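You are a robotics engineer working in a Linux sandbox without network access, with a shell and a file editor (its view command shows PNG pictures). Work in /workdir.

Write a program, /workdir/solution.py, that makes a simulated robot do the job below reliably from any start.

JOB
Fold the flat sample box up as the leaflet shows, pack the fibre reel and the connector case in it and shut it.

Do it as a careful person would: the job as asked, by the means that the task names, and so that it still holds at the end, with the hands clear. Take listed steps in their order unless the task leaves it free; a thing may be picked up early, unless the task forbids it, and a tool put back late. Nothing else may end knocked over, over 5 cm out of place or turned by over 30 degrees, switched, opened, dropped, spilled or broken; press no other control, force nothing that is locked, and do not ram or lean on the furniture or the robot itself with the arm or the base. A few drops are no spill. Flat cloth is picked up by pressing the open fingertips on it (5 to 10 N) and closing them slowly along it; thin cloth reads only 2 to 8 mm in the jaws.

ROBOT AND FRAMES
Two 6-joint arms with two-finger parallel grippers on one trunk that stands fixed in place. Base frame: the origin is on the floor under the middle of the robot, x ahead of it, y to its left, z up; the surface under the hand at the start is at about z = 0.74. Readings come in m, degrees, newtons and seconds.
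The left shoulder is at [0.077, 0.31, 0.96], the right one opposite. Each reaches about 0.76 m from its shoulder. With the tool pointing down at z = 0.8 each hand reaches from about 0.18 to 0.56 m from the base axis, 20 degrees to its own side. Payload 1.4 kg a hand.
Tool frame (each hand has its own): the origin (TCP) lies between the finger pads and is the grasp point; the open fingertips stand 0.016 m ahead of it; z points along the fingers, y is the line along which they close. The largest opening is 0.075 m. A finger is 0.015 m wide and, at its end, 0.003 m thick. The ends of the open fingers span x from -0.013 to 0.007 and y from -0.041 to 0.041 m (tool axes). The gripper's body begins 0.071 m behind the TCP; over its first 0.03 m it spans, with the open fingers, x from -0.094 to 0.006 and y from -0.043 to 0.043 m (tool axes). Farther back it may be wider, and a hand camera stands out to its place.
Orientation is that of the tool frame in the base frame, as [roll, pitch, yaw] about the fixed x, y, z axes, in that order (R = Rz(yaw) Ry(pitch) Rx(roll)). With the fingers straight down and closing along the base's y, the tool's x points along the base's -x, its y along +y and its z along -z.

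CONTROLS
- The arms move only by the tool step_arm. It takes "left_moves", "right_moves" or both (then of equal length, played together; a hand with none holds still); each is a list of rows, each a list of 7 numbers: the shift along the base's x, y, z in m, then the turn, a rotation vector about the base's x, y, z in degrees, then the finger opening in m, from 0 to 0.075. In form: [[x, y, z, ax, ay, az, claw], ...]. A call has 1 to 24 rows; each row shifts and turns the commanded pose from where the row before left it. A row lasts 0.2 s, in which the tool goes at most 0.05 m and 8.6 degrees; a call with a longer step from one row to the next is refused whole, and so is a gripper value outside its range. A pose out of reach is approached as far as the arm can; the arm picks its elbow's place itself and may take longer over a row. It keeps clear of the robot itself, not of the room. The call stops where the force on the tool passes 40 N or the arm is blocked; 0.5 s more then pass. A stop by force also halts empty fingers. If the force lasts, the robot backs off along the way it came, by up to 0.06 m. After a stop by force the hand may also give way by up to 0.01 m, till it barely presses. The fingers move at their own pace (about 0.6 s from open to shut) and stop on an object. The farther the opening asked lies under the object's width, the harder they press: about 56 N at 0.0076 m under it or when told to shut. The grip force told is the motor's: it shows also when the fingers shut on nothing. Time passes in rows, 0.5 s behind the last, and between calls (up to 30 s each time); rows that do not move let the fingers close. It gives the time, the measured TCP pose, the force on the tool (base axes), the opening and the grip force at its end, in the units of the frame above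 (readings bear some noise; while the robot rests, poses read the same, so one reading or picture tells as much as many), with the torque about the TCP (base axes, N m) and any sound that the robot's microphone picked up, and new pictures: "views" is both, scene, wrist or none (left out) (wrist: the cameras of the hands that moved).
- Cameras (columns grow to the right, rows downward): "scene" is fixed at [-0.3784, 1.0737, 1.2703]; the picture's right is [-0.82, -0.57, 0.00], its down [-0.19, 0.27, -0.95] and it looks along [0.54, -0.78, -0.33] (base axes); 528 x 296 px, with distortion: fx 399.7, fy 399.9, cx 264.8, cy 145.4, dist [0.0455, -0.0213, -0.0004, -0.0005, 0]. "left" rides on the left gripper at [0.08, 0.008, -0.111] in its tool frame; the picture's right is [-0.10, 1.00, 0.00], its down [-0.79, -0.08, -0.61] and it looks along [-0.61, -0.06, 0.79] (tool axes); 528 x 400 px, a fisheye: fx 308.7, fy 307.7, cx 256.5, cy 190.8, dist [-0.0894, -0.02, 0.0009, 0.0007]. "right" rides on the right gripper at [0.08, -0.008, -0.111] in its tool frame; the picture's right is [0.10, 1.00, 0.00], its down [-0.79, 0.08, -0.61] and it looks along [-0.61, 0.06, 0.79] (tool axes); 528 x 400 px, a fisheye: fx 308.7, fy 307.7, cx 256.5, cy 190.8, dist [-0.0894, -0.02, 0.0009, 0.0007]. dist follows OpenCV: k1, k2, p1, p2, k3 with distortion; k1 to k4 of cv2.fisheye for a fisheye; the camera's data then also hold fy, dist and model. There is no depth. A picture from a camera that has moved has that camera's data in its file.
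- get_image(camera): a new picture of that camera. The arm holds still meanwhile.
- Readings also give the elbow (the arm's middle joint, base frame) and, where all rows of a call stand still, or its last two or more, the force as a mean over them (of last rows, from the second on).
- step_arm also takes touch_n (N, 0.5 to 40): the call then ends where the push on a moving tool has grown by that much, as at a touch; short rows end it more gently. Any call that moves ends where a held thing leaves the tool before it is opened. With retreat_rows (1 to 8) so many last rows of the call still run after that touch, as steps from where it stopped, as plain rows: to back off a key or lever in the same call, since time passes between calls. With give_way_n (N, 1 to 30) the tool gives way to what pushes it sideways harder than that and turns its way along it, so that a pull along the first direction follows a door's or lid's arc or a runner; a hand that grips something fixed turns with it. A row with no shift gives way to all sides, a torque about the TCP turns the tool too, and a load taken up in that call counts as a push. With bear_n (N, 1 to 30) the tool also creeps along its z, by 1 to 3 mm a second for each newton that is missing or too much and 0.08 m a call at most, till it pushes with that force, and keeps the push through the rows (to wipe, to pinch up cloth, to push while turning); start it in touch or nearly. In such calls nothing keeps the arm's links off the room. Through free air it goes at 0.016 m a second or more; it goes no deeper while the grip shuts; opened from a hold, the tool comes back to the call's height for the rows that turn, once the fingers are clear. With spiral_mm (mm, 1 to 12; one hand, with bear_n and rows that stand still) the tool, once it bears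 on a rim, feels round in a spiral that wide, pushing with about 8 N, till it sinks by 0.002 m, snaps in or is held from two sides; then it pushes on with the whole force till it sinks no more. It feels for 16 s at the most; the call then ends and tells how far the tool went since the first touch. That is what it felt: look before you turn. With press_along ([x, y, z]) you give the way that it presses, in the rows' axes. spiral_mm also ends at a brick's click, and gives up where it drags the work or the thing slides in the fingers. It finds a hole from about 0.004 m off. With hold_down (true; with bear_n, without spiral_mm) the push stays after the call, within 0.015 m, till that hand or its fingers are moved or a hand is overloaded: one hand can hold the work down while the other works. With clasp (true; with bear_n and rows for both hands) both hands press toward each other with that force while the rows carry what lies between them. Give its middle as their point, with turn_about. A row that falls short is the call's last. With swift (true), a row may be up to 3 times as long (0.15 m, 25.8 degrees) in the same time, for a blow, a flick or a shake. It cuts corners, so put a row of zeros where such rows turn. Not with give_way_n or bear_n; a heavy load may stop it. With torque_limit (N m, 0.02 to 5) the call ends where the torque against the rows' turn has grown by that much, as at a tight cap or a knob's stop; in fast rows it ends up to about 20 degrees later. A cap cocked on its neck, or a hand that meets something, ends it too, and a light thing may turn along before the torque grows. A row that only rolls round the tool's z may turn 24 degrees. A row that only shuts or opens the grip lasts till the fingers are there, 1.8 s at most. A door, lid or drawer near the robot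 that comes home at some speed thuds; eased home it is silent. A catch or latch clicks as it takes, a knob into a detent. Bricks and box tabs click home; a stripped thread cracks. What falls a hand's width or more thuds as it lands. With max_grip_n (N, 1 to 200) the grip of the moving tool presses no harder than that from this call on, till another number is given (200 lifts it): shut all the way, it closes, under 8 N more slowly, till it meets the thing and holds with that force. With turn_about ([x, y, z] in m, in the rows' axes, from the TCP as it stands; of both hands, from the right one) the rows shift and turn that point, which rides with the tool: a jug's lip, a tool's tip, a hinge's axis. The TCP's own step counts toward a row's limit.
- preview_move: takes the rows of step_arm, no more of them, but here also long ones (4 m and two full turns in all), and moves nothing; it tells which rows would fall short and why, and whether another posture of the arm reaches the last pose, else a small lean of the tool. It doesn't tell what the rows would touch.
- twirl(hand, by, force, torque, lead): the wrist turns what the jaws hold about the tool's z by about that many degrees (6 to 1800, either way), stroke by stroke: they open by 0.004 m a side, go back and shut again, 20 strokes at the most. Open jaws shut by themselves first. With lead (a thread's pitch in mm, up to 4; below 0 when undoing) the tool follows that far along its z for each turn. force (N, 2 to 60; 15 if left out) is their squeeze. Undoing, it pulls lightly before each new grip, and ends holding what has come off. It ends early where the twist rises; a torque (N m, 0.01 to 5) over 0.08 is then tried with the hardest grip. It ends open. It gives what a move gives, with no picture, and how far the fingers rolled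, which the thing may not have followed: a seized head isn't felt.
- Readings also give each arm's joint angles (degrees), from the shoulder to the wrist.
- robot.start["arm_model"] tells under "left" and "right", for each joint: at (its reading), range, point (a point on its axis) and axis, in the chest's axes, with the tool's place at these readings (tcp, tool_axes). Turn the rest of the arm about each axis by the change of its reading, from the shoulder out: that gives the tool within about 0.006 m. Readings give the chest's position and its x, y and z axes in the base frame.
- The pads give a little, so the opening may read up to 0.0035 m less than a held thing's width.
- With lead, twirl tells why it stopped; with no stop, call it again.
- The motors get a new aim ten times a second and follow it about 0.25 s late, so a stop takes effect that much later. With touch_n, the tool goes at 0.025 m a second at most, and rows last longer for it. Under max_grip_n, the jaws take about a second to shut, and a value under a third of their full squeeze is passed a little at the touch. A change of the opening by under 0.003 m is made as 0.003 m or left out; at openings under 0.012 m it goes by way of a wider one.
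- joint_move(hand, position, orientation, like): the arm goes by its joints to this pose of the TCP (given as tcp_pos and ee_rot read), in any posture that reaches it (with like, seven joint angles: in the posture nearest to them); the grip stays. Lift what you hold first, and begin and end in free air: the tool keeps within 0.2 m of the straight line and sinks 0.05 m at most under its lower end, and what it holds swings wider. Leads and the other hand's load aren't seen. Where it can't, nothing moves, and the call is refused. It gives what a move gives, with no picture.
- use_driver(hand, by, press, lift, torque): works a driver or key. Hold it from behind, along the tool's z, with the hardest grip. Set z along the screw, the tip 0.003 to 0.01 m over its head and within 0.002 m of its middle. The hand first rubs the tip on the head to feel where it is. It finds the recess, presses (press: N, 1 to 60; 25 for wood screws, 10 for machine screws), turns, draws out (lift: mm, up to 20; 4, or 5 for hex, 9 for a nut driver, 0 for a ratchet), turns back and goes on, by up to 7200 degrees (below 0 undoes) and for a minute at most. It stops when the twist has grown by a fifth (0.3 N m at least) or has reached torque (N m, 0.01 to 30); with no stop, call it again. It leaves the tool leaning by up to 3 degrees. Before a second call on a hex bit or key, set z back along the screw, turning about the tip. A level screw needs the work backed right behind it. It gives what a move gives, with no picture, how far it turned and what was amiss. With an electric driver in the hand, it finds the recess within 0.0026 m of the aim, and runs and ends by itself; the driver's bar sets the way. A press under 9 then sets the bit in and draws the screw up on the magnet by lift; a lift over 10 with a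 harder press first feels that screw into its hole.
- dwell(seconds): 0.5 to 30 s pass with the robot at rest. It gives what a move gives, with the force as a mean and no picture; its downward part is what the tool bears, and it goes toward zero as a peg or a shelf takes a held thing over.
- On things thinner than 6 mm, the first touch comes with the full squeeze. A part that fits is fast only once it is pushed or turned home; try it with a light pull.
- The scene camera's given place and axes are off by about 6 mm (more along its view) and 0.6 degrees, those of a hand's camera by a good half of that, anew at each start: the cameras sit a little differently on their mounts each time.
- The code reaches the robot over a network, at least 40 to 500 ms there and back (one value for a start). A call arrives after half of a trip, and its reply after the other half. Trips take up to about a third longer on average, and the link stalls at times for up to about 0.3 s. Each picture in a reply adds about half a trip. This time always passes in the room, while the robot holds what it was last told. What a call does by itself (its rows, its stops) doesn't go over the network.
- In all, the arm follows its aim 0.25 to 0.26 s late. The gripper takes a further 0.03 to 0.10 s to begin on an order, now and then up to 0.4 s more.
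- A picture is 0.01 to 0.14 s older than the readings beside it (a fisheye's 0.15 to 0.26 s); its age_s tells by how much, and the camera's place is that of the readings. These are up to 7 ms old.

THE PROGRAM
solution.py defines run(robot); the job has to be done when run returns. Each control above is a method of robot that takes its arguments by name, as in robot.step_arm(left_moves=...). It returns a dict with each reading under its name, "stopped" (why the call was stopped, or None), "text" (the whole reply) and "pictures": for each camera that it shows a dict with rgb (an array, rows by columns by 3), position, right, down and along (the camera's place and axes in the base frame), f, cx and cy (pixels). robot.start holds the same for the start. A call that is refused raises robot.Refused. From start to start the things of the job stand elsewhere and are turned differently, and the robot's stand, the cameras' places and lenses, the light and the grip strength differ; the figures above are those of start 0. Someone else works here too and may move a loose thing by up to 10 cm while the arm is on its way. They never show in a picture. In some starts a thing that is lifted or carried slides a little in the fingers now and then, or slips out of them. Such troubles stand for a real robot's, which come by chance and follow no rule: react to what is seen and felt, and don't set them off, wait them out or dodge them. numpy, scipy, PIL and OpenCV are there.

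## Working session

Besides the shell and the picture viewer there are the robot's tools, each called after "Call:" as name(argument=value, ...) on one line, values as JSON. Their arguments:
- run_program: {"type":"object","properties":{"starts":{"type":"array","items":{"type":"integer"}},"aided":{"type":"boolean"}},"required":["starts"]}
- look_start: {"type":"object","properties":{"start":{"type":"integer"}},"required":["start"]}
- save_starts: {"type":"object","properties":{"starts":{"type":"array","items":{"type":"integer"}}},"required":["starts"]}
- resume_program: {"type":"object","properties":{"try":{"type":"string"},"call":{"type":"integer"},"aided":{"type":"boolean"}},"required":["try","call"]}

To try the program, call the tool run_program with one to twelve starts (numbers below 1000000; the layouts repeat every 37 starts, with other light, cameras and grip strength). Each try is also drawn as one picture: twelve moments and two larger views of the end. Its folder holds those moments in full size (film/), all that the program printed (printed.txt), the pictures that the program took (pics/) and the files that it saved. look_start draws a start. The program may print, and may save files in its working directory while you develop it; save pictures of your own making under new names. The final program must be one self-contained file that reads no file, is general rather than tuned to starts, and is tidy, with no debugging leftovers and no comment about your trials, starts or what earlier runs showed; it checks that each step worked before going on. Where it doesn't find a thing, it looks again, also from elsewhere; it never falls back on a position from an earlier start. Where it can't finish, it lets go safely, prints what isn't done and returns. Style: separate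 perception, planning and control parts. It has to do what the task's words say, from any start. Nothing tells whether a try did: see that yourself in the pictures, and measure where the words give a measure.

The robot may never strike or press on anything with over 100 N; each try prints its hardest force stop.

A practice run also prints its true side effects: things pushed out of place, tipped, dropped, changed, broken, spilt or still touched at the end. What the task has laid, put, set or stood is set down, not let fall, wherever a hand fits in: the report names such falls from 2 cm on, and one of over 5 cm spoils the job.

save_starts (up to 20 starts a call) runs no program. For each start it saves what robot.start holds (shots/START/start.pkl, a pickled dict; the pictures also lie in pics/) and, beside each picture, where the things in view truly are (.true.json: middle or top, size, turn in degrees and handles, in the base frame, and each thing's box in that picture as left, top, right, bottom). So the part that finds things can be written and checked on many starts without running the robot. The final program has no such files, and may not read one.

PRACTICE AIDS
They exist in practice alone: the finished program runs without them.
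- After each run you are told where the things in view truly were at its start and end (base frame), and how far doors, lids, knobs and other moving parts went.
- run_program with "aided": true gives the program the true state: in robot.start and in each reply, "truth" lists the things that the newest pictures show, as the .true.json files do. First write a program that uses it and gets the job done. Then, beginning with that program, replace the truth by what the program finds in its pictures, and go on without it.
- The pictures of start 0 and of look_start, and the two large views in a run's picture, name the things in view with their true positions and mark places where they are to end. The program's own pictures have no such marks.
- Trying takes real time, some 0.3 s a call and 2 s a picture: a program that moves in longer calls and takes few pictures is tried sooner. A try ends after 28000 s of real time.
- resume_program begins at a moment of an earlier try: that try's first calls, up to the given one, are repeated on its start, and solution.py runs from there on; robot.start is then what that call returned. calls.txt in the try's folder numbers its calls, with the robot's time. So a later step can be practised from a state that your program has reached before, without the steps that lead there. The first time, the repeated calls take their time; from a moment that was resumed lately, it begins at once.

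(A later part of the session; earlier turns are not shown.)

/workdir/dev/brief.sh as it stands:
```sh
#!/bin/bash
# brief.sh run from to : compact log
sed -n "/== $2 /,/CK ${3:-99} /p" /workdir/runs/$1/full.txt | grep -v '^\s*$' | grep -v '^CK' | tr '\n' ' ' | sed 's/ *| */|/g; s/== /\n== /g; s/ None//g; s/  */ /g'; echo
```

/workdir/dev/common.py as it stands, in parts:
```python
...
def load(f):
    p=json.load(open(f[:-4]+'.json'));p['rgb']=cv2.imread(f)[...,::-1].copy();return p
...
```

```bash
cd /workdir; cat src/62_ways.py
```

```text
CREASE_MOMENT = 1.25    # N m for each metre of crease

# kind of panel: reach from crease to edge, length of crease, places along it, places of the holding hand
FOLDS = {
    "side": (0.043, 0.146, (-0.04, 0, 0.03), (0.06, 0.085), (-0.045, 0, 0.045)),
    "wing": (0.035, 0.132, (-0.012, 0.015, 0.04), (0.055, 0.08), (-0.025, 0.005, 0.04)),
    "flap": (0.035, 0.12, (-0.045, 0, 0.045), (0.055, 0.07), (-0.045, 0, 0.045)),
    "front": (0.0915, 0.174, (-0.015, 0.015), (0.06, 0.085), (-0.045, 0, 0.045)),
    "lid": (0.178, 0.164, (-0.035, 0, 0.035), (0.018,), (-0.035, 0, 0.035)),
    "back": (0.221, 0.173, (-0.04, 0, 0.04), (0.03, 0.06), (-0.045, 0, 0.045)),
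}


def kind(name):
    return name[0] if isinstance(name, tuple) else name


class Hold:
    """Shut fingers that press a spot of the card onto the table. Until then the spot stands off by `sprung`."""

    FINE = 0.0001

    def __init__(self, hand, spot, rotation, press, cost=0.0):
        self.hand, self.spot, self.rotation, self.press, self.cost = hand, spot, rotation, press, cost
        self.corner = lowest_corner(rotation)
        self.sprung = np.zeros(3)

    def goal(self, height=0.0, force=(0, 0, 0), sprung=0.0):
        point = self.spot + height * UP + sprung * self.sprung
        return Goal(placed(point, self.rotation, self.corner), 0.0, force, self.corner)

    def pressing(self, against=(0, 0, 0)):
        """Press, and meet the level part of a force that the other hand puts on the card."""
        along = self.rotation[:, 2] * 0.3 * self.press * max(0, 1 - norm(against) / 3)
        return self.goal(0, (along - against) * (1, 1, 0) - self.press * UP)

    def keys(self):
        return [self.pressing()]

    @classmethod
    def options(cls, hand, spots, press):
        s = 1 if hand == "left" else -1
        for spot, direction, angle, camera in product(spots, (75, 105, 135), (12, 27, 40), (-90, 90, 180)):
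            yield cls(hand, spot, tilted(s * direction, angle, s * (direction + camera)), press, 0.0001 * angle)


class Drag(Hold):
    """Fingers that press on a thing and slide it over the table, along a path of points."""

    def __init__(self, hand, path, rotation, cost=0.0):
        super().__init__(hand, path[0], rotation, 8.0, cost)
        self.path = np.asarray(path)

    def sliding(self, share):
        marks = np.linspace(0, 1, len(self.path))
        point, before, after = np.array([np.interp([share, share - 0.05, share + 0.05], marks, axis) for axis in self.path.T]).T
        force = self.press * (0.55 * (after - before) / (norm(after - before) + 0.0003) - UP)
        return Goal(placed(point, self.rotation, self.corner), 0.0, force, self.corner)

    def keys(self):
        return [self.sliding(share) for share in (0, 0.5, 1)]

    @classmethod
    def options(cls, hand, paths):
        s = 1 if hand == "left" else -1
        for (rank, path), angle, camera in product(enumerate(paths), (3, 15, 28), (90, 135, 180, 225)):
            x, y, _ = np.mean(path, axis=0)
            yield cls(hand, path, tilted(np.degrees(np.arctan2(0.3 * s - y, 0.06 - x)), angle, s * camera), 0.0002 * angle + 0.0005 * rank)


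class Slide:
    """One hand that drags the flat box to another pose, or two that also turn it."""

    def __init__(self, poses, *drags):
        self.poses, self.drags = poses, drags


class Carry:
    """Fingers that take a standing wall by its faces and lead the box to another pose."""

    FINE, OPENING = 0.0002, 0.034

    def __init__(self, hand, box, grasp, opening, poses, cost=0.0):
        self.hand, self.box, self.grasp, self.opening, self.poses, self.cost = hand, box, grasp, opening, poses, cost

    def goal(self, pose, height=0.0, width=0.0):
        return Goal(frame(height * UP) @ pose @ self.grasp, width)

    def keys(self):
        poses = self.poses[:1] + self.poses[::max(1, len(self.poses) // 3)][1:] + self.poses[-1:]
        return [Goal(pose @ self.grasp, self.OPENING if i else self.opening, box=self.box.at(pose)) for i, pose in enumerate(poses)]

    @classmethod
    def options(cls, hand, box, wall, poses):
        opening = min(OPEN, cls.OPENING + 1.6 * WALL * abs(np.cos(np.radians(box.angle(wall)))))
        for along, camera, lean in product((0, -0.04, 0.04), (90, -90), (0, -18, 18)):
            grasp = box.crease(wall, along) @ placed((0.003 * (wall == "front"), 0, 0.02), ry(2) @ stance(camera, lean))
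            yield cls(hand, box, inv(box.pose) @ grasp, opening, poses, 0.0002 * abs(lean) + 0.02 * abs(along))


class Stroke:
    """The way of the fingertips round a crease, in the crease's frame; angles are the panel's."""

    FINE, STEER, FIRST = 0.0005, 0, 1.0
    MIDDLE = np.array([0.001, 0, TIP])

    def __init__(self, hand, crease, length, moment, camera, tilt, lean, cost=0.0):
        self.hand, self.crease, self.length, self.moment, self.cost = hand, crease, length, moment, cost
        self.camera, self.tilt, self.lean = camera, tilt, lean

    def resembles(self, option):
        return type(option) is type(self) and (option.hand, option.camera, option.lean) == (self.hand, self.camera, self.lean)

    def rotation(self, angle):
        return ry(-self.tilt) @ stance(self.camera, self.lean)

    def ahead(self, direction, angle=0):
        """How far the shut fingertips reach from their middle in a direction."""
        along = self.rotation(angle)[::2].T @ direction
        return abs(along[:2]) @ (0.006, 0.003)

    def goal(self, tip, force=(0, 0), angle=0):
        pose = self.crease @ placed((tip[0], 0, tip[1]), self.rotation(angle), self.MIDDLE)
        return Goal(pose, 0.0, self.crease[:3, :3] @ (force[0], 0, force[1]))

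    def tip_of(self, tool):
        return apply(inv(self.crease) @ tool, self.MIDDLE)[::2]

    @staticmethod
    def axes(angle):
        """Directions out along the panel and round the crease."""
        cosine, sine = np.cos(np.radians(angle)), np.sin(np.radians(angle))
        return np.array([-cosine, sine]), np.array([sine, cosine])

    def behind(self, angle, radius):
        """Where the fingertips are when they push on the panel's outer face."""
        out, onward = self.axes(angle)
        return radius * out - (CARD / 2 + self.ahead(onward, angle)) * onward

    def progress(self, tool, near):
        """The angle, near a guess, that the stroke has come to, and how far the tool is off its way there."""
        angles = near + np.arange(-40, 25, 0.5)
        misses = [norm(self.tip_of(self.pushing(angle).pose) - self.tip_of(tool)) for angle in angles]
        return angles[np.argmin(misses)], min(misses)

    def force(self, angle, inward, share=1.0):
        out, onward = self.axes(angle)
        return share * self.moment / self.length * onward - inward * out


class Prise(Stroke):
    """Upright fingertips bear on the cut edge of a long flat panel and lift it by friction."""

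    TOP, GRIP = 26, 6.5

    def offset(self):
        return np.array([-self.ahead((1, 0)), self.ahead((0, -1))])

    def tip(self, angle):
        out, onward = self.axes(angle)
        return self.length * out - CARD / 2 * onward + self.offset()

    def keys(self):
        return [self.goal(self.tip(0) - (0.012, 0)), self.goal(self.tip(14), self.force(14, self.GRIP, 1.2)),
                self.goal(self.tip(self.TOP), self.force(self.TOP, self.GRIP, 0.82))]

    @classmethod
    def options(cls, hand, crease, length, moment):
        for camera in (90, -90):
            yield cls(hand, crease, length, moment, camera, -1, 0)


class Lift(Stroke):
    """Slanting fingers stand on the table under a panel's edge and lift the edge that lies on them."""

    INSIDE, LYING, TOP = 0.014, 0.012, 60

    def low(self, inside=INSIDE):
        """The tips on the table, so far inside the edge of the flat panel."""
        return np.array([inside - self.length - self.ahead((1, 0)), self.ahead((0, -1)) - CARD / 2])

    def anchored(self):
        goal = self.goal(self.low() - (0, 0.001))
        return Goal(goal.pose, 0.0, 3 * goal.pose[:3, 2])

    def start(self):
        """About the angle of the panel when its edge lies on the fingers and its crease on the table."""
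        return np.degrees(self.LYING / self.length)

    def tip(self, angle):
        return self.low() + self.length * (self.axes(angle)[0] - self.axes(self.start())[0])

    def pushing(self, angle, share=1.0):
        inward = np.interp(angle + self.tilt, (45, 90), (1.1, 0.5)) * self.moment / self.length
        return self.goal(self.tip(angle), self.force(angle, max(inward * min(share, 1.5), 0.3), share))

    def keys(self):
        return [self.goal(self.low(-0.022) + (0, 0.03)), self.anchored(),
                self.pushing(self.start() + 5), self.pushing(self.TOP)]

    @classmethod
    def options(cls, hand, crease, length, moment):
        for camera, tilt, lean in product((90, -90), (45, 35), (0, 15, -15)):
            yield cls(hand, crease, length, moment, camera, tilt, lean, 0.0002 * (45 - tilt + abs(lean)))


class Pinch(Stroke):
    """Slanting open fingers go round an edge that stands off the table, shut on it and turn its panel up.

    `rocking` is the motion by which the box has been tipped to get the edge off the table.
    The turn goes round the panel's crease, or round the next one, which lies `root` beyond it."""

    DEPTH, SHORT = 0.017, 0.022

    def __init__(self, *arguments, start, turn, root, rocking):
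        super().__init__(*arguments)
        self.start, self.turn, self.root, self.rocking = start, turn, root, rocking
        self.aligned = 90 - self.tilt

    def forked(self, angle, below=0.0, above=0.0, short=0.0):
        """The lower finger at the edge and the upper fingertip on the panel, or with these gaps, or short of it."""
        (up, across), (out, onward) = self.axes(self.aligned), self.axes(angle)
        slant = np.radians(max(self.aligned - angle, 0))
        width = min(self.DEPTH * np.tan(slant) + CARD / np.cos(slant) + below + above, OPEN)
        tip = self.length * out - CARD / 2 * onward - self.DEPTH * up + (width / 2 - below) * across - (short, 0)
        return Goal(self.rocking @ self.goal(tip).pose, width)

    def fork(self, short=0.0):
        return self.forked(self.start, 0.008, 0.028, short)

    def turned(self, share):
        pivot = self.crease @ frame((self.root, 0, 0))
        pose = inv(self.rocking) @ self.forked(self.aligned).pose
        return Goal(frame(0.002 * UP) @ pivot @ frame((0, 0, 0), ry(share * self.turn)) @ inv(pivot) @ pose, 0.0)

    def keys(self):
        return [self.fork(self.SHORT), self.fork(), self.forked(self.aligned), self.turned(0), self.turned(1)]

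    @classmethod
    def options(cls, hand, crease, length, **details):
        for camera, tilt, lean, end in product((90, -90), (45, 35, 29), (0, 17, -17), (105, 85)):
            cost = 0.0001 * ((45 - tilt) ** 2 / 8 + abs(lean) + (105 - end) / 2)
            yield cls(hand, crease, length, 0, camera, tilt, lean, cost, turn=end + tilt - 90, **details)


class Sweep(Stroke):
    """The fingers reach under a lifted panel and lay it over, flat onto its parent."""

    STEER, FIRST, depth = 350, 0.85, 0.012

    def tip(self, angle):
        flush = 99 - self.tilt
        if angle >= flush:
            return self.behind(angle, self.length - self.depth)
        out, onward = self.axes(angle)
        up, forward = self.axes(flush)
        return self.length * out - CARD / 2 * onward - self.depth * up - self.ahead(forward) * forward

    def pushing(self, angle, share=1.0):
        return self.goal(self.tip(angle), self.force(angle - 6, 0, 1.08 * share * self.length / (self.length - self.depth)))

    def keys(self):
        return [self.pushing(45, 0), self.pushing(105), self.pushing(165)]

    @classmethod
    def options(cls, hand, crease, length, moment):
        for camera, tilt, lean in product((90, -90), (22, 33, 10), (0, 18, -18)):
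            yield cls(hand, crease, length, moment, camera, tilt, lean, 0.0001 * (abs(22 - tilt) + abs(lean)))


class Tuck(Stroke):
    """The fingertips lead an ear round its upright crease. They push it low, to spare the side."""

    def rotation(self, angle):
        down = -np.sign(self.crease[2, 1])
        upright = np.array([[1, 0, 0], [0, 0, down], [0, -down, 0]])
        tilt = np.interp(angle, (50, 135), (16, -11))
        return rx(down * tilt) @ rz(down * self.lean) @ ry(self.camera) @ upright

    def pushing(self, angle, share=1.0):
        return self.goal(self.behind(angle, self.length), self.force(angle, 0, share), angle)

    def ready(self, angle):
        return self.goal(self.behind(angle, self.length) - 0.024 * self.axes(angle)[1], angle=angle)

    def keys(self):
        return [self.ready(-30), self.pushing(90), self.pushing(160)]

    @classmethod
    def options(cls, hand, crease, length, moment):
        for camera, lean in product((0, -25, 25), (-3, -14, -25)):
            yield cls(hand, crease, length, moment, camera, 0, lean, 0.0001 * (abs(camera) + abs(lean + 12)))


class Roll(Stroke):
    """The inner finger of the open hand raises the front wall and rolls the inner wall over,
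    while the outer finger backs the front wall. The angle is that of the inner wall."""

    RIM, RADIUS, DEPTH, THICK, SEAT = 0.0068, 0.029, 0.012, 0.009, 17

    def rotation(self, angle):
        return ry(-np.interp(angle, (200, 255), (self.tilt, 0))) @ stance(self.camera, self.lean)

    def pushing(self, angle, share=1.0):
        wall = min(angle, 90)
        out, onward = self.axes(angle)
        rim = WALL * self.axes(wall)[0] + self.RIM * self.axes((wall + angle) / 2)[0]
        rotation = self.rotation(angle)
        across, up = ry(-np.interp(angle, (200, 255), (self.tilt, 0)))[::2, ::2].T
        if angle < 99 - self.tilt:
            tip = rim + (self.RADIUS + self.DEPTH) * out - self.DEPTH * self.axes(99 - self.tilt)[0]
        else:
            tip = rim + self.RADIUS * out
        pad = tip - CARD / 2 * onward - 0.003 * across * (across @ onward > 0)
        backing = pad[0] + CARD / 2 + np.interp(angle, (180, 215), (0.009, 0))
        width = 0.048 if angle < 180 else np.clip(backing / across[0], 0.0095, 0.048)
        middle = pad - across * width / 2
        lever = np.interp(angle, (80, 110), (self.length, self.RADIUS + self.RIM))
        push = self.moment / lever * onward - np.interp(angle, (30, 70, 120), (3, 1.5, 0)) * out
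        if angle > 150:
            push = np.array([max(push[0], 0) + 1, push[1]])
        pose = self.crease @ placed((middle[0], 0, middle[1]), rotation, self.MIDDLE)
        return Goal(pose, width, share * self.crease[:3, :3] @ (push[0], 0, push[1]))

    def astride(self, height, width, force=(0, 0), tilt=0):
        """The fingers on both sides of the rolled wall, the outer one at its face."""
        middle = self.crease @ frame((width / 2 - CARD / 2, 0, 0.028), ry(tilt))
        pose = middle @ placed((0, 0, height - 0.028), self.rotation(270), self.MIDDLE)
        return Goal(pose, width if width > self.THICK else 0.0, self.crease[:3, :3] @ (force[0], 0, force[1]))

    def seating(self, tilt):
        """Shut on the wall and leaning inward, the hand draws the inner wall down, and its tabs into their slots."""
        return self.astride(0.014, self.THICK, (0, -2), tilt)

    def keys(self):
        return [self.pushing(angle) for angle in (20, 90, 170)] + [self.astride(0.003, 0.029), self.seating(self.SEAT)]

    @classmethod
    def options(cls, hand, crease, length, moment):
        for camera, lean in product((90, -90), (0, 15, -15)):
            yield cls(hand, crease, length, moment, camera, 14, lean, 0.0002 * abs(lean))


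class Raise(Stroke):
    """The fingertips raise the back wall by the lid's hinge.

    The angle is the back wall's. A lid that lies too low for the hand is first lifted by its edge."""

    NEAR = 0.009

    def __init__(self, *arguments, box):
        super().__init__(*arguments)
        self.box = box
        self.rest, self.roomy = box.angle("back") + box.angle("lid"), 116 - self.tilt
        self.low = self.rest < self.roomy - 12
        self.start = box.angle("back") + 0.18 * max(0, self.roomy - self.rest)
        edge = apply(inv(self.crease), box.on("lid", 0, FLAP_Y))
        self.depth = np.clip((edge[2] - 0.009) / np.cos(np.radians(self.tilt)), 0.02, 0.045)

    def on_lid(self, wall, lid, tip, push, pull):
        """A goal for angles of the back wall and of the lid from level; the tip is given from the lid's hinge."""
        out, onward = self.axes(lid)
        goal = self.goal(WALL * self.axes(wall)[0] + tip, push * (onward + pull * out), lid)
        goal.box = self.box.folded({"back": wall, "lid": lid - wall})
        return goal

    def lifting(self, lid):
        wall = np.interp(lid, (self.rest, self.roomy), (self.box.angle("back"), self.start))
        flush, push = 104 - self.tilt, 0.8 * self.moment / LID * np.clip((lid - self.rest) / 25, 0, 1)
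        if lid >= flush:
            return self.on_lid(wall, lid, self.behind(lid, LID - self.depth), 1.3 * push, 0)
        up, forward = self.axes(flush)
        tip = LID * self.axes(lid)[0] - self.depth * up - (self.ahead(forward) + CARD / 2) * forward
        return self.on_lid(wall, lid, tip, push, np.interp(lid, (30, flush), (-0.6, 0)))

    def sliding(self, radius, drag=0.6):
        push = 0.55 * self.moment / max(radius, 0.045)
        return self.on_lid(self.start, self.roomy, self.behind(self.roomy, radius), push, -drag)

    def pushing(self, angle, share=1.0):
        lid = max(self.roomy + 0.3 * (angle - self.start), angle + max(self.box.angle("lid"), 28) + 7)
        lever = self.NEAR + WALL * np.cos(np.radians(lid - angle))
        return self.on_lid(angle, lid, self.behind(lid, self.NEAR), share * self.moment / lever,
                           np.interp(lid - angle, (35, 60), (0.15, 0.4)))

    def ready(self):
        goal = self.lifting(self.rest) if self.low else self.pushing(self.start, 0)
        return Goal(frame(-0.02 * self.crease[:3, 0]) @ goal.pose, 0.0, box=self.box.folded({"lid": 90}))

    def keys(self):
        pushes = [self.pushing(angle) for angle in (self.start + 12, 90)]
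        pushes[0].box = pushes[1].box
        return [self.ready()] + [self.lifting(self.roomy)] * int(self.low) + pushes

    @classmethod
    def options(cls, hand, crease, length, moment, **details):
        for camera, tilt, lean in product((90, -90), (45, 36), (0, 18, -18)):
            yield cls(hand, crease, length, moment, camera, tilt, lean, 0.0002 * (45 - tilt + abs(lean) / 2), **details)


class Shut(Stroke):
    """The fingertips push the lid, and with it the back wall, over the box. The angle is the lid's from the table."""

    STEER, RADIUS, WAITING = 150, 0.05, 144

    def __init__(self, *arguments, box):
        super().__init__(*arguments)
        self.box, self.start = box, box.angle("back") + box.angle("lid")

    def rotation(self, angle):
        return ry(-np.interp(angle, (95, 165), (self.tilt, 32))) @ stance(self.camera, self.lean)

    def wall(self, angle):
        return np.interp(angle, (min(self.start, 140), 145, 160), (self.box.angle("back"), 88, 90))

    def bearing(self, angle, force):
        goal = self.goal(WALL * self.axes(self.wall(angle))[0] + self.behind(angle, self.RADIUS), force, angle)
        goal.box = self.box.folded({"back": self.wall(angle), "lid": angle - self.wall(angle)})
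        return goal

    def pushing(self, angle, share=1.0):
        out, onward = self.axes(angle)
        lever = self.RADIUS + WALL * np.cos(np.radians(angle - self.wall(angle)))
        return self.bearing(angle, 0.85 * share * self.moment / lever * (onward + 0.15 * out))

    def keys(self):
        return [self.pushing(max(self.start, 75), 0), self.pushing(120), self.bearing(165, (5.5, -10)), self.bearing(180, (3, -15))]

    @classmethod
    def options(cls, hand, crease, length, moment, **details):
        for camera, tilt, lean in product((90, -90), (45, 36), (0, 18, -18)):
            yield cls(hand, crease, length, moment, camera, tilt, lean, 0.0002 * (45 - tilt + abs(lean) / 2), **details)


class Shoehorn(Stroke):
    """Fingers at the front wall. They hold the box by its rim, then catch the edge of the springy flap
    on their face and lead it in behind the rim. The angle is their tilt away from the lid."""

    LEANING = 38

    def rotation(self, angle):
        return ry(angle) @ stance(self.camera, self.lean)

    def hold(self):
        return Hold(self.hand, apply(self.crease, (0.151, 0, 0.0445)), self.goal((0, 0), angle=self.LEANING).pose[:3, :3], 9)

    def stages(self, lid, flap):
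        """Rows of: the lid's angle, the force of the hand on the lid (2), and the tips (2), force (2) and tilt of this one."""
        landing = max(lid, 156)
        out, onward = self.axes(landing + flap)
        up, forward = self.axes(90 + self.LEANING)
        edge = (0, WALL) + LID * self.axes(landing)[0] + TUCK * out - CARD / 2 * onward
        first, bent = edge - 0.01 * up + 0.0046 * forward, np.array([0.139, 0.055])
        push = np.interp(flap, (45, 70, 90), (4.2, 3, 1.5))
        return np.array([(lid, 1.3, -2, *first, 0, 0, self.LEANING),
                         (landing, 2.2, -5.5, *first, -0.9, 1.2, self.LEANING),
                         (landing + 1, 1.8 + 0.7 * push, -6.5, *(first + bent) / 2, -0.7 * push, 1.5, 30),
                         (160, 2.2 + push, -8, *bent, -push, 1.8, 20),
                         (163, 2.2 + push, -9, 0.139, 0.049, -push, 2, 10),
                         (168, 2.2 + push, -12, 0.139, 0.049, -push, 2.5, 10),
                         (174, 5, -15, 0.14, 0.049, -2.5, 2.5, 10)])

    def leading(self, stage, shift=(0, 0)):
        return self.goal(stage[3:5] + shift, stage[5:7], stage[7])

    def keys(self):
        return [self.hold().pressing(), self.leading(self.stages(150, 65)[-2])]

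    @classmethod
    def options(cls, hand, crease):
        for camera, lean in product((90, -90), (0, 15, -15)):
            yield cls(hand, crease, 0, 0, camera, 0, lean, 0.0002 * abs(lean))


class Transfer:
    """Fingers that take an item by its sides and set it down elsewhere, by way of some poses."""

    FINE = 0.0002

    def __init__(self, hand, item, grasp, target, cost=0.0):
        self.hand, self.item, self.grasp, self.target, self.cost = hand, item, grasp, target, cost
        self.loose, self.way = item.size[1] + 0.012, []

    def goal(self, pose, width, height=0.0):
        return Goal(frame(height * UP) @ pose @ self.grasp, width)

    def keys(self):
        return [self.goal(self.item.pose, OPEN), self.goal(self.target, self.loose),
                self.goal(self.target, self.loose, 0.04)]

    @staticmethod
    def grasps(item):
        for camera, lean in product(range(0, 360, 30 if item.name == "reel" else 180), (0, 15, -15, 30, -28, 45, -40)):
            yield placed((0, 0, 0.012), stance(camera, lean), (0, 0, 0.008)), 0.0001 * abs(lean)
```

```bash
cd /workdir; dev/brief.sh 093_start66 2 | cut -c1-5000; ls runs/093_start66 | head -30
```

```text
== 2 loosening the lid position 9 Slide:['l', 'r']->[0.47 0.22],-180|fit 89|[76] [0.477 0.218] -179 err -1,2,-0.2 position 17 Slide:['l']->[0.41 0.22],-179|fit 80|[84] [0.415 0.22 ] -179 err -0,0,-0.2 plan lid 18 Prise:r(90,-1,0)@[0.42 0.1 ] Hold:l@[0.42 0.12]z[-0.1 -0.2]|land [-7.5 -0.9] [ 1.0913 -0.8506]|7,6,-1=6|17,16,-2=16|26,25,-1=25|fit 83 73 2|[99] lid=7 [0.415 0.22 ] -179 err -1,-1,-0.3 position 21|plan lid 18 Lift:r(90,45,0)@[0.45 0.1 ] Hold:l@[0.45 0.12]z[-0.1 -0.2]|24,24,-2,10=27|44,44,-1,8=46|60,60,-0,10=62|fit 82 86 2|[113] lid=26 [0.415 0.22 ] -179 err -1,-1,-0.3 
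== 3 raising a side position 13|plan ('side', 1) 10 Pinch:l(90,29,0)@[0.33 0.26] Hold:r@[0.38 0.06]z[-0.1 0.2]|fit 80 67 1|[119] lid=15 wR=0+8 [0.414 0.22 ] -179 err -3,2,-0.1 =0+0|=0+0|35=51+0|22=98+0|fit 78 53 1|[134] lid=19+3 sR=49 wR=0+9 [0.422 0.222] -180 err -2,1,-0.2 position 13|plan ('side', 1) 10 Sweep:r(-90,22,18)@[0.33 0.19] Hold:l@[0.42 0.27]z[-0.1 -0.2]|62,62,-1,8=59+1|79,83,1,9=78+1|100,99,-0,8=93+1|116,114,-1,8=110+1|131,133,-2,9=131+1|150,138,-2,8=136+1|155,141,-2,11=139+1|158,146,-3,15=142+1|158,148,-3,18=144+1|!! 150 ['right row 3 (row 3: the arm would meet the other arm; short by 0.004 m and 0.0 degrees)'] 158,153,-1,21=146+1|fit 82 70 1|[156] lid=20+3 sR=85-4 feR=-12 beR=-12 wR=0+9 [0.423 0.227] -174 err 2,1,0.2 position 16|plan ('side', 1) 13 Sweep:r(-90,22,18)@[0.34 0.19] Hold:l@[0.42 0.27]z[-0.1 -0.2]|!! 159 stopped in row 13 (left hand): the force on the tool passed its limit at 45 N (the readings are from after the stop); the commanded pose is now the measured one [] 95,103,-12,8=90+1|120,135,3,7=121+1|152,147,2,4=134+1|164,147,2,5=134+1|164,148,2,9=134+1|165,150,2,12=134+1|167,151,2,16=134+1|167,151,2,19=135+1|167,152,3,21=135+1|fit 71 46 1|fit 72 45 1|[181] lid=20 sR=85 feR=-12+3 beR=-8 wR=0+9 [0.43 0.232] -169 err -2,-1,0.1 
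== 4 raising a side position 5 Carry:l->[0.42 0.17],-112|wall 143|fit 81|[196] lid=20 sR=85 feR=-12+3 beR=-8-3 wR=0+9 [0.415 0.174] -112 err -1,0,-0.1 plan ('side', -1) 15 Pinch:l(-90,45,17)@[0.41 0.27] Hold:r@[0.59 0.1 ]z[0.5 0.5]|fit 83 80 1|[203] lid=15 sR=85 beR=-8-3 wR=0+9 [0.419 0.168] -109 err 1,1,0.6 =85+1|=85+1|22=85+44|25=85+102|fit 62 43 1|fit 71 66 2|[221] lid=19+3 sR=85 beR=-8 wR=0+9 sL=52 [0.413 0.173] -112 err 1,-1,0.3 position 13|plan ('side', -1) 10 Sweep:l(-90,22,0)@[0.45 0.25] Hold:r@[0.37 0.19]z[0.3 0.3]|64,89,-12,8=85+34|106,130,19,6=85+34|fit 68 60 2|fit 79 69 1|[239] lid=21 sR=85 feR=-12+11 beR=-8 sL=34 beL=1+4 [0.428 0.188] -114 err -0,-1,0.2 position 11|plan ('side', -1) 8 Sweep:l(-90,22,18)@[0.49 0.25] Hold:r@[0.39 0.21]z[0.3 0.3]|49,48,-3,8=85+30|65,84,-2,9=85+30|101,125,1,6=85+30|142,157,-5,3=85+30|168,182,4,3=85+30|fit 74 60 2|[257] lid=22 sR=85 feR=-12+12 beR=-8 sL=30 [0.443 0.2 ] -116 err 0,0,-0.0 position 7|plan ('side', -1) 4 Sweep:l(-90,22,18)@[0.51 0.27] Hold:r@[0.41 0.24]z[0.5 0.5]|46,40,0,8=85+20|57,71,-3,10=85+20|!! 267 stopped in row 4 (right hand): the arm was blocked; the commanded pose is now the measured one [] 88,113,3,7=85+20|130,149,-1,4=85+20|166,175,2,3=85+20|fit 72 51 2|[275] lid=22 sR=85 feR=-12+12 beR=-8 sL=20+4 [0.415 0.225] -115 err 1,2,-0.6 Trouble in raising a side: the side springs back. fit 86|[284] lid=22 sR=85 feR=-12+12 beR=-8 sL=20+4 [0.415 0.225] -115 err 1,1,-0.1 position 5|plan ('side', -1) 2 Sweep:l(-90,10,0)@[0.48 0.29] Hold:r@[0.38 0.25]z[0.1 0.4]|38,42,2,8=85+38|59,71,1,7=85+63|88,91,-0,4=85+68|108,102,1,4=85+73|119,109,2,5=85+76|126,120,4,7=85+83|137,127,4,8=85+88|144,139,7,10=85+86|156,161,-4,12=85+88|!! 304 ['right row 6 (row 6: the arm would meet the other arm; short by 0.006 m and 0.0 degrees)'] fit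 78 52 2|[307] lid=22 sR=85 feR=-12+12 beR=-8 sL=43 [0.392 0.21 ] -132 err -2,1,0.1 position 6 Carry:l->[0.41 0.16],180|wall 478|fit 83|[320] lid=22 sR=85 feR=-11+11 beR=-8 sL=30+10 [0.365 0.185] -174 err -2,0,-0.1 plan ('side', -1) 12 Sweep:l(90,10,0)@[0.45 0.23] Hold:r@[0.37 0.14]z[0.3 0.3]|54,59,-2,8=85+34|76,101,2,7=85+34|118,142,10,4=85+34|159,153,-14,3=85+34|168,181,26,5=85+34|fit 82 86 5|fit 66 75 3|[340] lid=22 sR=85+9 feR=-11+12 beR=-8 sL=34+6 feL=1+3 [0.35 0.179] -170 err 0,1,-0.2 position 6 Carry:l->[0.41 0.16],-180|wall 415|fit 85|[351] lid=22 sR=85+9 feR=-11+11 beR=-8 sL=34+5 [0.337 0.174] -170 err -1,-1,0.2 plan ('side', -1) 13 Sweep:l(90,22,-18)@[0.42 0.23] Hold:r@[0.37 0.13]z[0.1 0.1]|53,57,-2,8=85+34|74,99,2,7=85+34|116,140,7,4=85+37|157,154,-11,3=85+37|!! 363 ['left row 1 (row 1: the arm would meet the other arm; short by 0.028 m and 7.0 degrees)'] 171,156,-12,4=85+37|173,186,16,7=84+49|~~ 367 heard thud fit 0 0 15|fit 0 0 15|fit 0 0 15|[374] [0.351 0.081] -0 err -14,92,-170.0 Trouble in raising a side: the box is not to be made out. fit 1|fit 0|fit 3|[388] [0.351 0.082] -0 err -14,91,-170.0 Trouble in raising a side: the box is not to be made out. Traceback (most recent call last): File "/workdir/dev/e4.py", line 52, in go print(f'\n
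== {i} {n}');watch_for(f);assert job.attempt(n,f),'GAVE UP';print();job.lookout.pictures=job.lookout.pictures*(i==0);ck(job,str(i));brief=[f'{i}:{spy.n}'] ~~~~~~~~~~~^^^^^ AssertionError: GAVE UP 
calls.txt
ck_0.pkl
ck_1.pkl
ck_2.pkl
ck_3.pkl
film
film.png
full.txt
log.pkl
obs.pkl
pics
printed.txt
solution.py
```

```bash
cd /workdir; cat dev/h.py; cat dev/dj.py; cat dev/v.py; cat dev/calls.py; ls runs/093_start66/pics | head -60 | tr '\n' ' '
```

```text
import sys,os,glob,pickle,time,traceback
import numpy as np
import sol
from sol import *
np.set_printoptions(suppress=True,linewidth=200,precision=4)
SHORT={'left side':'sL','right side':'sR','left front ear':'feL','right front ear':'feR','left back ear':'beL','right back ear':'beR','front wall':'fr','wall top':'rim','inner wall':'in','back wall':'bk','lid':'lid','lid flap':'flap','left lid wing':'wL','right lid wing':'wR'}
class Spy:
    def __init__(s,robot): s.r=robot;s.start=robot.start;s.Refused=robot.Refused;s.n=0;s.log=[];s.last=robot.start;s.truth={};s.note(robot.start)
    def note(s,r):
        s.fresh={t['name']:t for t in r.get('truth',[])};s.truth.update(s.fresh)
    nbad=0
    def bad(s,r):
        print('  !!',s.n,r.get('stopped'),[l[:5]+l[58:220] for l in r['text'].split('\n') if 'out of reach' in l]);s.nbad+=1
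        if s.nbad>s.maxbad: raise SystemExit('too many')
    maxbad=6
    def __getattr__(s,name):
        def call(**kw):
            r=getattr(s.r,name)(**kw);s.n+=1;s.note(r)
            if 'left_tcp_pos' in r and name!='preview_move': s.last=r
            rig=getattr(s,'__dict__').get('rig')
            s.log.append((s.n,name,kw,{k:v for k,v in r.items() if k!='pictures' or True},{h:(v.aim.copy(),v.q.copy(),rig.model(h).errors.copy(),v.play.copy()) for h,v in rig.servos.items()} if rig else None))
            if r.get('stopped') or ('out of reach' in r.get('text','') and name!='preview_move'): s.bad(r)
            for k in r:
                if 'sound' in k or 'heard' in k: print('  ~~',s.n,k,r[k])
            if 'click' in r.get('text',''): print('  ~~click',s.n)
            return r
        return call
SPY=None
def st(label=''):
    T=SPY.fresh;o=[f"{SHORT[n[16:]]}={t['now']:.0f}" for n,t in sorted(T.items()) if n[16:] in SHORT and abs(t['now'])>.6]
    b=T.get('flat sample box')
    print(f'[{SPY.n}] {label}:',' '.join(o),'|',(b['centre'],b['yaw'],b['tilt']) if b else '',flush=True)
def truebox():
    import common;return common.boxpose(SPY.fresh if 'flat sample box' in SPY.fresh else SPY.truth)
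def ck(obj,label):
    rig=obj if isinstance(obj,Rig) else obj.rig
    r=rig.robot;rig.robot=None
    pickle.dump((SPY.n,SPY.last['time_s'],SPY.last['left_tcp_pos'],SPY.last['right_tcp_pos'],obj,SPY.truth),open(f'ck_{label}.pkl','wb'));rig.robot=r
    print(f'CK {label} call {SPY.n}',flush=True)
def begin(robot):
    global SPY
    SPY=Spy(robot)
    if robot.start['time_s']==0: return SPY,None,None
    for f in sorted(glob.glob('/workdir/runs/*/ck_*.pkl'),reverse=True):
        try: n,t,l,r,obj,T=pickle.load(open(f,'rb'))
        except Exception: continue
        if 'left_tcp_pos' in robot.start and abs(t-robot.start['time_s'])<3 and np.allclose(l,robot.start['left_tcp_pos'],atol=3e-3) and np.allclose(r,robot.start['right_tcp_pos'],atol=3e-3):
            SPY.n=n;SPY.truth={**T,**SPY.truth};rig=obj if isinstance(obj,Rig) else obj.rig;rig.robot=SPY;SPY.rig=rig
            print('resumed',f[14:]);return SPY,obj,os.path.basename(f)[3:-4]
    raise SystemExit("no checkpoint %s"%[robot.start.get(k) for k in("time_s","left_tcp_pos","right_tcp_pos")])
def finish(): pickle.dump(SPY.log,open('log.pkl','wb'))
def snap(*cams):
    for c in cams or('scene',): SPY.get_image(camera=c)
"""dev job: truth-based observation, logging, checkpoints"""
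from h import *
import h as H, sol
TN={'front':'front wall','rim':'wall top','inner':'inner wall','back':'back wall','lid':'lid','flap':'lid flap'}
for s,w in((-1,'left'),(1,'right')):
    TN['side',s]=w+' side';TN['front ear',s]=w+' front ear';TN['back ear',s]=w+' back ear';TN['wing',s]=w+' lid wing'
def tfolds(): return {k:H.SPY.truth['flat sample box '+v]['now'] for k,v in TN.items() if 'flat sample box '+v in H.SPY.truth}
def tpose():
    T=H.SPY.truth;b=T['flat sample box'];F=H.SPY.fresh;num=0j
    for n,ax in(('front wall',-1),('back wall',1),('left side',1j),('right side',-1j)):
        t=F.get('flat sample box '+n)
        if t:
            d=np.array(t['pivot'])-b['centre'];num+=complex(d[0],d[1])/(ax*1j)+.12*complex(*t['axis'][:2])/ax
    t=F.get('flat sample box lid')
    if t and b['tilt']>1: return on_table(*t['pivot'][:2],np.angle(num))@frame((0,-LID_Y,0))
    return on_table(*b['centre'][:2],np.angle(num))
def titem(n):
    t=H.SPY.truth[{'reel':'fibre reel','case':'connector case'}[n]];return frame((*t['centre'][:2],t['foot_top_z'][0]),rz(t['yaw']))
def fmt(x):
    if isinstance(x,(float,np.floating)): return f'{x:.0f}'
    if isinstance(x,np.ndarray) and abs(x).max()>1.5: return str(x.round(1))
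    if isinstance(x,Stroke): return f'{type(x).__name__}:{x.hand[0]}({x.camera},{x.tilt},{x.lean})@{x.crease[:2,3].round(2)}'
    if isinstance(x,Hold): return f'{type(x).__name__}:{x.hand[0]}@{x.spot[:2].round(2)}z{x.rotation[:2,2].round(1)}'
    if isinstance(x,Slide): return f'Slide:{[d.hand[0] for d in x.drags]}->{x.poses[-1][:2,3].round(2)},{np.degrees(heading(x.poses[-1])):.0f}'
    if isinstance(x,Carry): return f'Carry:{x.hand[0]}->{x.poses[-1][:2,3].round(2)},{np.degrees(heading(x.poses[-1])):.0f}'
    return str(x)
WATCH=[]
SNAP={}
def note(self,*w):
    if w[0] in SNAP: snap(*SNAP[w[0]]);state(w[0])
    f=tfolds();e='='+'+'.join(f'{f[n]:.0f}' for n in WATCH) if w[0] in('prise','sweep','tuck','roll','close','lift','pinch','drive','under','propped') else ''
    print(*(map(fmt,w[1:]) if e else ['\n'+w[0],*map(fmt,w[1:])]),end=e+' | ',sep=',' if e else ' ',flush=True)
def safe_note(s,*w):
    try: note(s,*w)
    except Exception as e: print('NOTE?',w[0],repr(e))
Worker.note=safe_note;Worker.busy=None
def watch(*n): WATCH[:]=n
def state(l=''):
    f=tfolds();B=tpose();print(f'\n[{H.SPY.n}] {l}',*[f"{SHORT[TN[k]]}={v:.0f}" for k,v in f.items() if abs(v)>.6],B[:2,3].round(3),f'{np.degrees(heading(B)):.1f}','tilt',H.SPY.truth['flat sample box']['tilt'],end=' ',flush=True)
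class TrueJob(Job):
    pics=True
    def observe(s,name=None,rocked=False):
        if s.pics: snap()
        s.planner.box=Box(s.off@tpose(),tfolds());state('obs')
        for n,i in s.planner.items.items(): i.pose=s.off@titem(n)
def calib(rig):
    P={k:Picture(v) for k,v in rig.robot.start['pictures'].items()};cal=rig.calibration
    tr=lambda h,T:rig.play({h:rig.swing(h,[rig.joints(h,T)],OPEN)})
    for h in HANDS: cal.mounts[h]=find_camera_mount([P[h]],inv(read_pose(rig.reading,h))@P[h].told)
    b,sc=search_blank(list(P.values()));cal.new_place(b);tr('right',rest_pose('right'))
    for h,s in(('left',1),('right',-1)):
        for (x,y,z),c,l,r in [((.36,.10,.93),150,-10,0),((.36,.06,.85),110,0,0),((.33,-.04,.83),170,10,20),((.40,.0,.85),80,-10,-15),((.30,.1,.82),120,20,-20)]:
            T=frame((x,y*s+.03,z),stance(c*s,l,r*s))
            if joint_room(rig.model(h).joints(T))<4: continue
            tr(h,T);rig.settle(h);p=rig.look(h);f=fit_blank(p,search_blank([p],cal.place())[0])
            if f is None: print(h,'nofit');continue
            cal.add(h,rig.servos[h].q,*f);w=cal.solve()
        tr(h,rest_pose(h))
def steps(robot,make,todo,upto=None):
    spy,job,label=begin(robot)
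    try:
        if job is None: job=make(spy);ck(job,'start');label='start'
        names=['start']+[n for n,_ in todo]
        for n,f in todo[names.index(label):]:
            f(job);print();ck(job,n)
            if n==upto: break
    except BaseException: traceback.print_exc(limit=-3,file=sys.stdout)
    finally: finish()
Rig.clicks=0
"""v.py RUN_DIR_SUFFIX call|film:idx ... [w=] [n=] [crop=]: montage of pictures (by my call numbers) to /tmp/v.png"""
import sys,glob,cv2,pickle,numpy as np
ims=[];opt=dict(x.split('=') for x in sys.argv if '=' in x);W=int(opt.get('w',528));n=int(opt.get('n',3))
for a in sys.argv[1:]:
    if '=' in a: continue
    if '_' in a:
        run='/workdir/runs/'+a;fs=sorted(glob.glob(run+'/pics/*.png'),key=lambda f:int(f.split('/')[-1].split('_')[0]));fs=[f for f in fs if int(f.split('/')[-1].split('_')[0])>0]
        try: calls=[e[0] for e in pickle.load(open(run+'/log.pkl','rb')) if e[1]=='get_image'];fs=fs[-len(calls):]
        except Exception: calls=list(range(len(fs)))
        continue
    f=sorted(glob.glob(run+'/film/*.png'))[int(a[1:])] if a[0]=='f' else fs[int(a)] if a[0]=='-' else fs[calls.index(int(a))]
    im=cv2.imread(f)
    if 'crop' in opt and ('scene' in f or 'film' in f): x0,y0,x1,y1=map(int,opt['crop'].split(','));im=im[y0:y1,x0:x1]
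    im=(255*(im/255.)**.8).astype(np.uint8);im=cv2.resize(im,(W,int(im.shape[0]*W/im.shape[1])),interpolation=cv2.INTER_CUBIC)
    cv2.putText(im,run[14:]+' '+a,(3,14),0,.5,(0,0,255),1);ims.append(im)
rows=[]
for i in range(0,len(ims),n):
    r=ims[i:i+n];H=max(x.shape[0] for x in r);r=[np.pad(x,((0,H-x.shape[0]),(0,0),(0,0))) for x in r];r+=[r[0]*0]*(n-len(r));rows.append(np.hstack(r))
cv2.imwrite('/tmp/v.png',np.vstack(rows))
import sys,pickle,numpy as np
np.set_printoptions(suppress=True,linewidth=200,precision=3)
log=pickle.load(open(f'/workdir/runs/{sys.argv[1]}/log.pkl','rb'))
for n,name,kw,r,_ in log:
    if int(sys.argv[2])<=n<=int(sys.argv[3]):
        print(n,name[:4],*[f"{k[0]}{len(v)}" if 'moves' in k else f'{k}={v}' for k,v in kw.items()],*[f"{h[0]}{np.array(r[h+'_tcp_pos'])} F{np.round(r[h+'_force']).astype(int)} w{1000*r[h+'_width']:.0f}" for h in('left','right') if h+'_moves' in kw],r.get('heard') or '',(r.get('stopped') or '')[:60])
000_left.json 000_left.png 000_right.json 000_right.png 000_scene.json 000_scene.png 001_scene.json 001_scene.png 002_left.json 002_left.png 003_right.json 003_right.png 007_left.json 007_left.png 011_left.json 011_left.png 013_left.json 013_left.png 016_left.json 016_left.png 020_left.json 020_left.png 025_right.json 025_right.png 028_right.json 028_right.png 031_right.json 031_right.png 033_right.json 033_right.png 036_right.json 036_right.png 038_right.json 038_right.png 042_left.json 042_left.png 045_right.json 045_right.png 048_right.json 048_right.png 052_right.json 052_right.png 065_right.json 065_right.png 068_right.json 068_right.png 085_right.json 085_right.png 097_left.json 097_left.png 098_scene.json 098_scene.png 106_left.json 106_left.png 108_scene.json 108_scene.png 125_right.json 125_right.png 126_scene.json 126_scene.png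 
```

```bash
cd /workdir; python3 dev/calls.py 093_start66 205 260; python3 - <<'E'
import pickle
log=pickle.load(open('/workdir/runs/093_start66/log.pkl','rb'))
print([ (e[0],e[2]['camera']) for e in log if e[1]=='get_image' and 195<e[0]<280])
E
```

```text
205 step l11 l[0.409 0.287 0.79 ] F[ 8  4 -3] w57  
206 step l2 l[0.413 0.287 0.792] F[ 7  4 -4] w57  
207 step l2 l[0.41  0.287 0.79 ] F[-4 -2  2] w57  
208 step l5 max_grip_n=25 l[0.414 0.297 0.785] F[-8 -5  2] w27  
209 step l12 r12 l[0.416 0.288 0.807] F[ 9  5 -4] w2 r[0.595 0.112 0.75 ] F[-7 -4  9] w0  
210 step r14 r[0.599 0.114 0.779] F[12  8 -4] w0  
211 step r6 r[0.603 0.115 0.835] F[12 10 -3] w0  
212 step l11 l[0.409 0.295 0.777] F[1 0 2] w2  
213 step l18 l[0.394 0.259 0.784] F[3 1 0] w2  
214 step l12 l[0.406 0.29  0.778] F[-8 -3  2] w2  
215 step l4 l[0.406 0.29  0.778] F[-7 -3  1] w30  
216 step l6 l[0.4   0.309 0.812] F[ 1 -1 -4] w30  
217 step l18 l[0.446 0.306 0.945] F[ 0  1 -4] w30  
218 get_ camera=left  
219 step l23 l[0.439 0.224 0.961] F[-7  2 -3] w30  
220 get_ camera=left  
221 get_ camera=scene  
222 step l13 l[0.3   0.384 0.956] F[5 0 1] w30  
223 step r10 r[0.361 0.179 0.813] F[ 6 10 -3] w0  
224 step r15 r[0.369 0.189 0.752] F[ -5 -10  18] w0  
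225 step l18 l[0.459 0.301 0.823] F[-11   0   0] w0  
226 step l9 l[0.46  0.303 0.785] F[1 3 7] w0  
227 step l2 l[0.462 0.31  0.771] F[1 4 6] w0  
228 step l2 l[0.461 0.31  0.77 ] F[2 5 4] w0  
229 step l6 l[0.445 0.276 0.766] F[ 9  1 -2] w0  
230 step l4 r4 l[0.437 0.261 0.776] F[ 8  2 -3] w0 r[0.369 0.189 0.752] F[-5 -8 18] w0  
231 step l4 r4 l[0.42  0.228 0.789] F[ 4  2 -1] w0 r[0.368 0.189 0.752] F[ -5 -11  18] w0  
232 step l10 r10 l[0.443 0.276 0.771] F[-9 -2  1] w0 r[0.37  0.189 0.752] F[-6 -9 18] w0  
233 step l7 l[0.443 0.277 0.816] F[-1 -1 -4] w0  
234 step r13 r[0.378 0.185 0.826] F[ 4 11 -2] w0  
235 step l18 l[0.439 0.276 0.891] F[9 2 0] w0  
236 get_ camera=left  
237 step l8 l[0.461 0.322 0.939] F[-10  -3  -3] w0  
238 get_ camera=left  
239 get_ camera=scene  
240 step r6 r[0.371 0.195 0.807] F[ -4 -13   1] w0  
241 step r15 r[0.381 0.204 0.752] F[ -7 -11  20] w0  
242 step l13 l[0.501 0.306 0.82 ] F[-3 -1  3] w0  
243 step l10 l[0.499 0.3   0.767] F[-2  1  6] w0  
244 step l2 l[0.499 0.301 0.764] F[2 0 4] w0  
245 step l2 l[0.499 0.304 0.763] F[ 1 -2  2] w0  
246 step l6 l[0.499 0.3   0.764] F[ 9  4 -1] w0  
247 step l4 r4 l[0.489 0.287 0.771] F[ 9  2 -4] w0 r[0.381 0.204 0.752] F[ -7 -12  20] w0  
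248 step l4 r4 l[0.484 0.268 0.782] F[10  2 -3] w0 r[0.38  0.205 0.753] F[-6 -9 18] w0  
249 step l4 r4 l[0.468 0.249 0.782] F[ 5  2 -3] w0 r[0.38  0.205 0.753] F[-1  0 19] w0  
250 step l4 r4 l[0.466 0.243 0.766] F[ 7  1 -3] w0 r[0.381 0.204 0.753] F[-3 -2 19] w0  
251 step l3 r3 l[0.459 0.232 0.756] F[-1  2  4] w0 r[0.381 0.204 0.753] F[-3 -4 20] w0  
252 step l12 r12 l[0.483 0.269 0.782] F[-8 -2  2] w0 r[0.382 0.204 0.753] F[-2 -3 19] w0  
253 step l7 l[0.482 0.27  0.827] F[ 1 -1 -4] w0  
254 step r13 r[0.389 0.195 0.824] F[ 6 13 -2] w0  
255 step l14 l[0.46  0.319 0.947] F[ 1 -2 -3] w0  
256 get_ camera=left  
257 get_ camera=scene  
258 step r7 r[0.399 0.233 0.797] F[ 0 -2  3] w0  
259 step r15 r[0.409 0.251 0.75 ] F[ -5 -11  15] w0  
260 step l12 l[0.523 0.325 0.82 ] F[-12  -3   0] w0  
[(196, 'scene'), (202, 'left'), (203, 'scene'), (218, 'left'), (220, 'left'), (221, 'scene'), (236, 'left'), (238, 'left'), (239, 'scene'), (256, 'left'), (257, 'scene'), (274, 'left'), (275, 'scene')]
```

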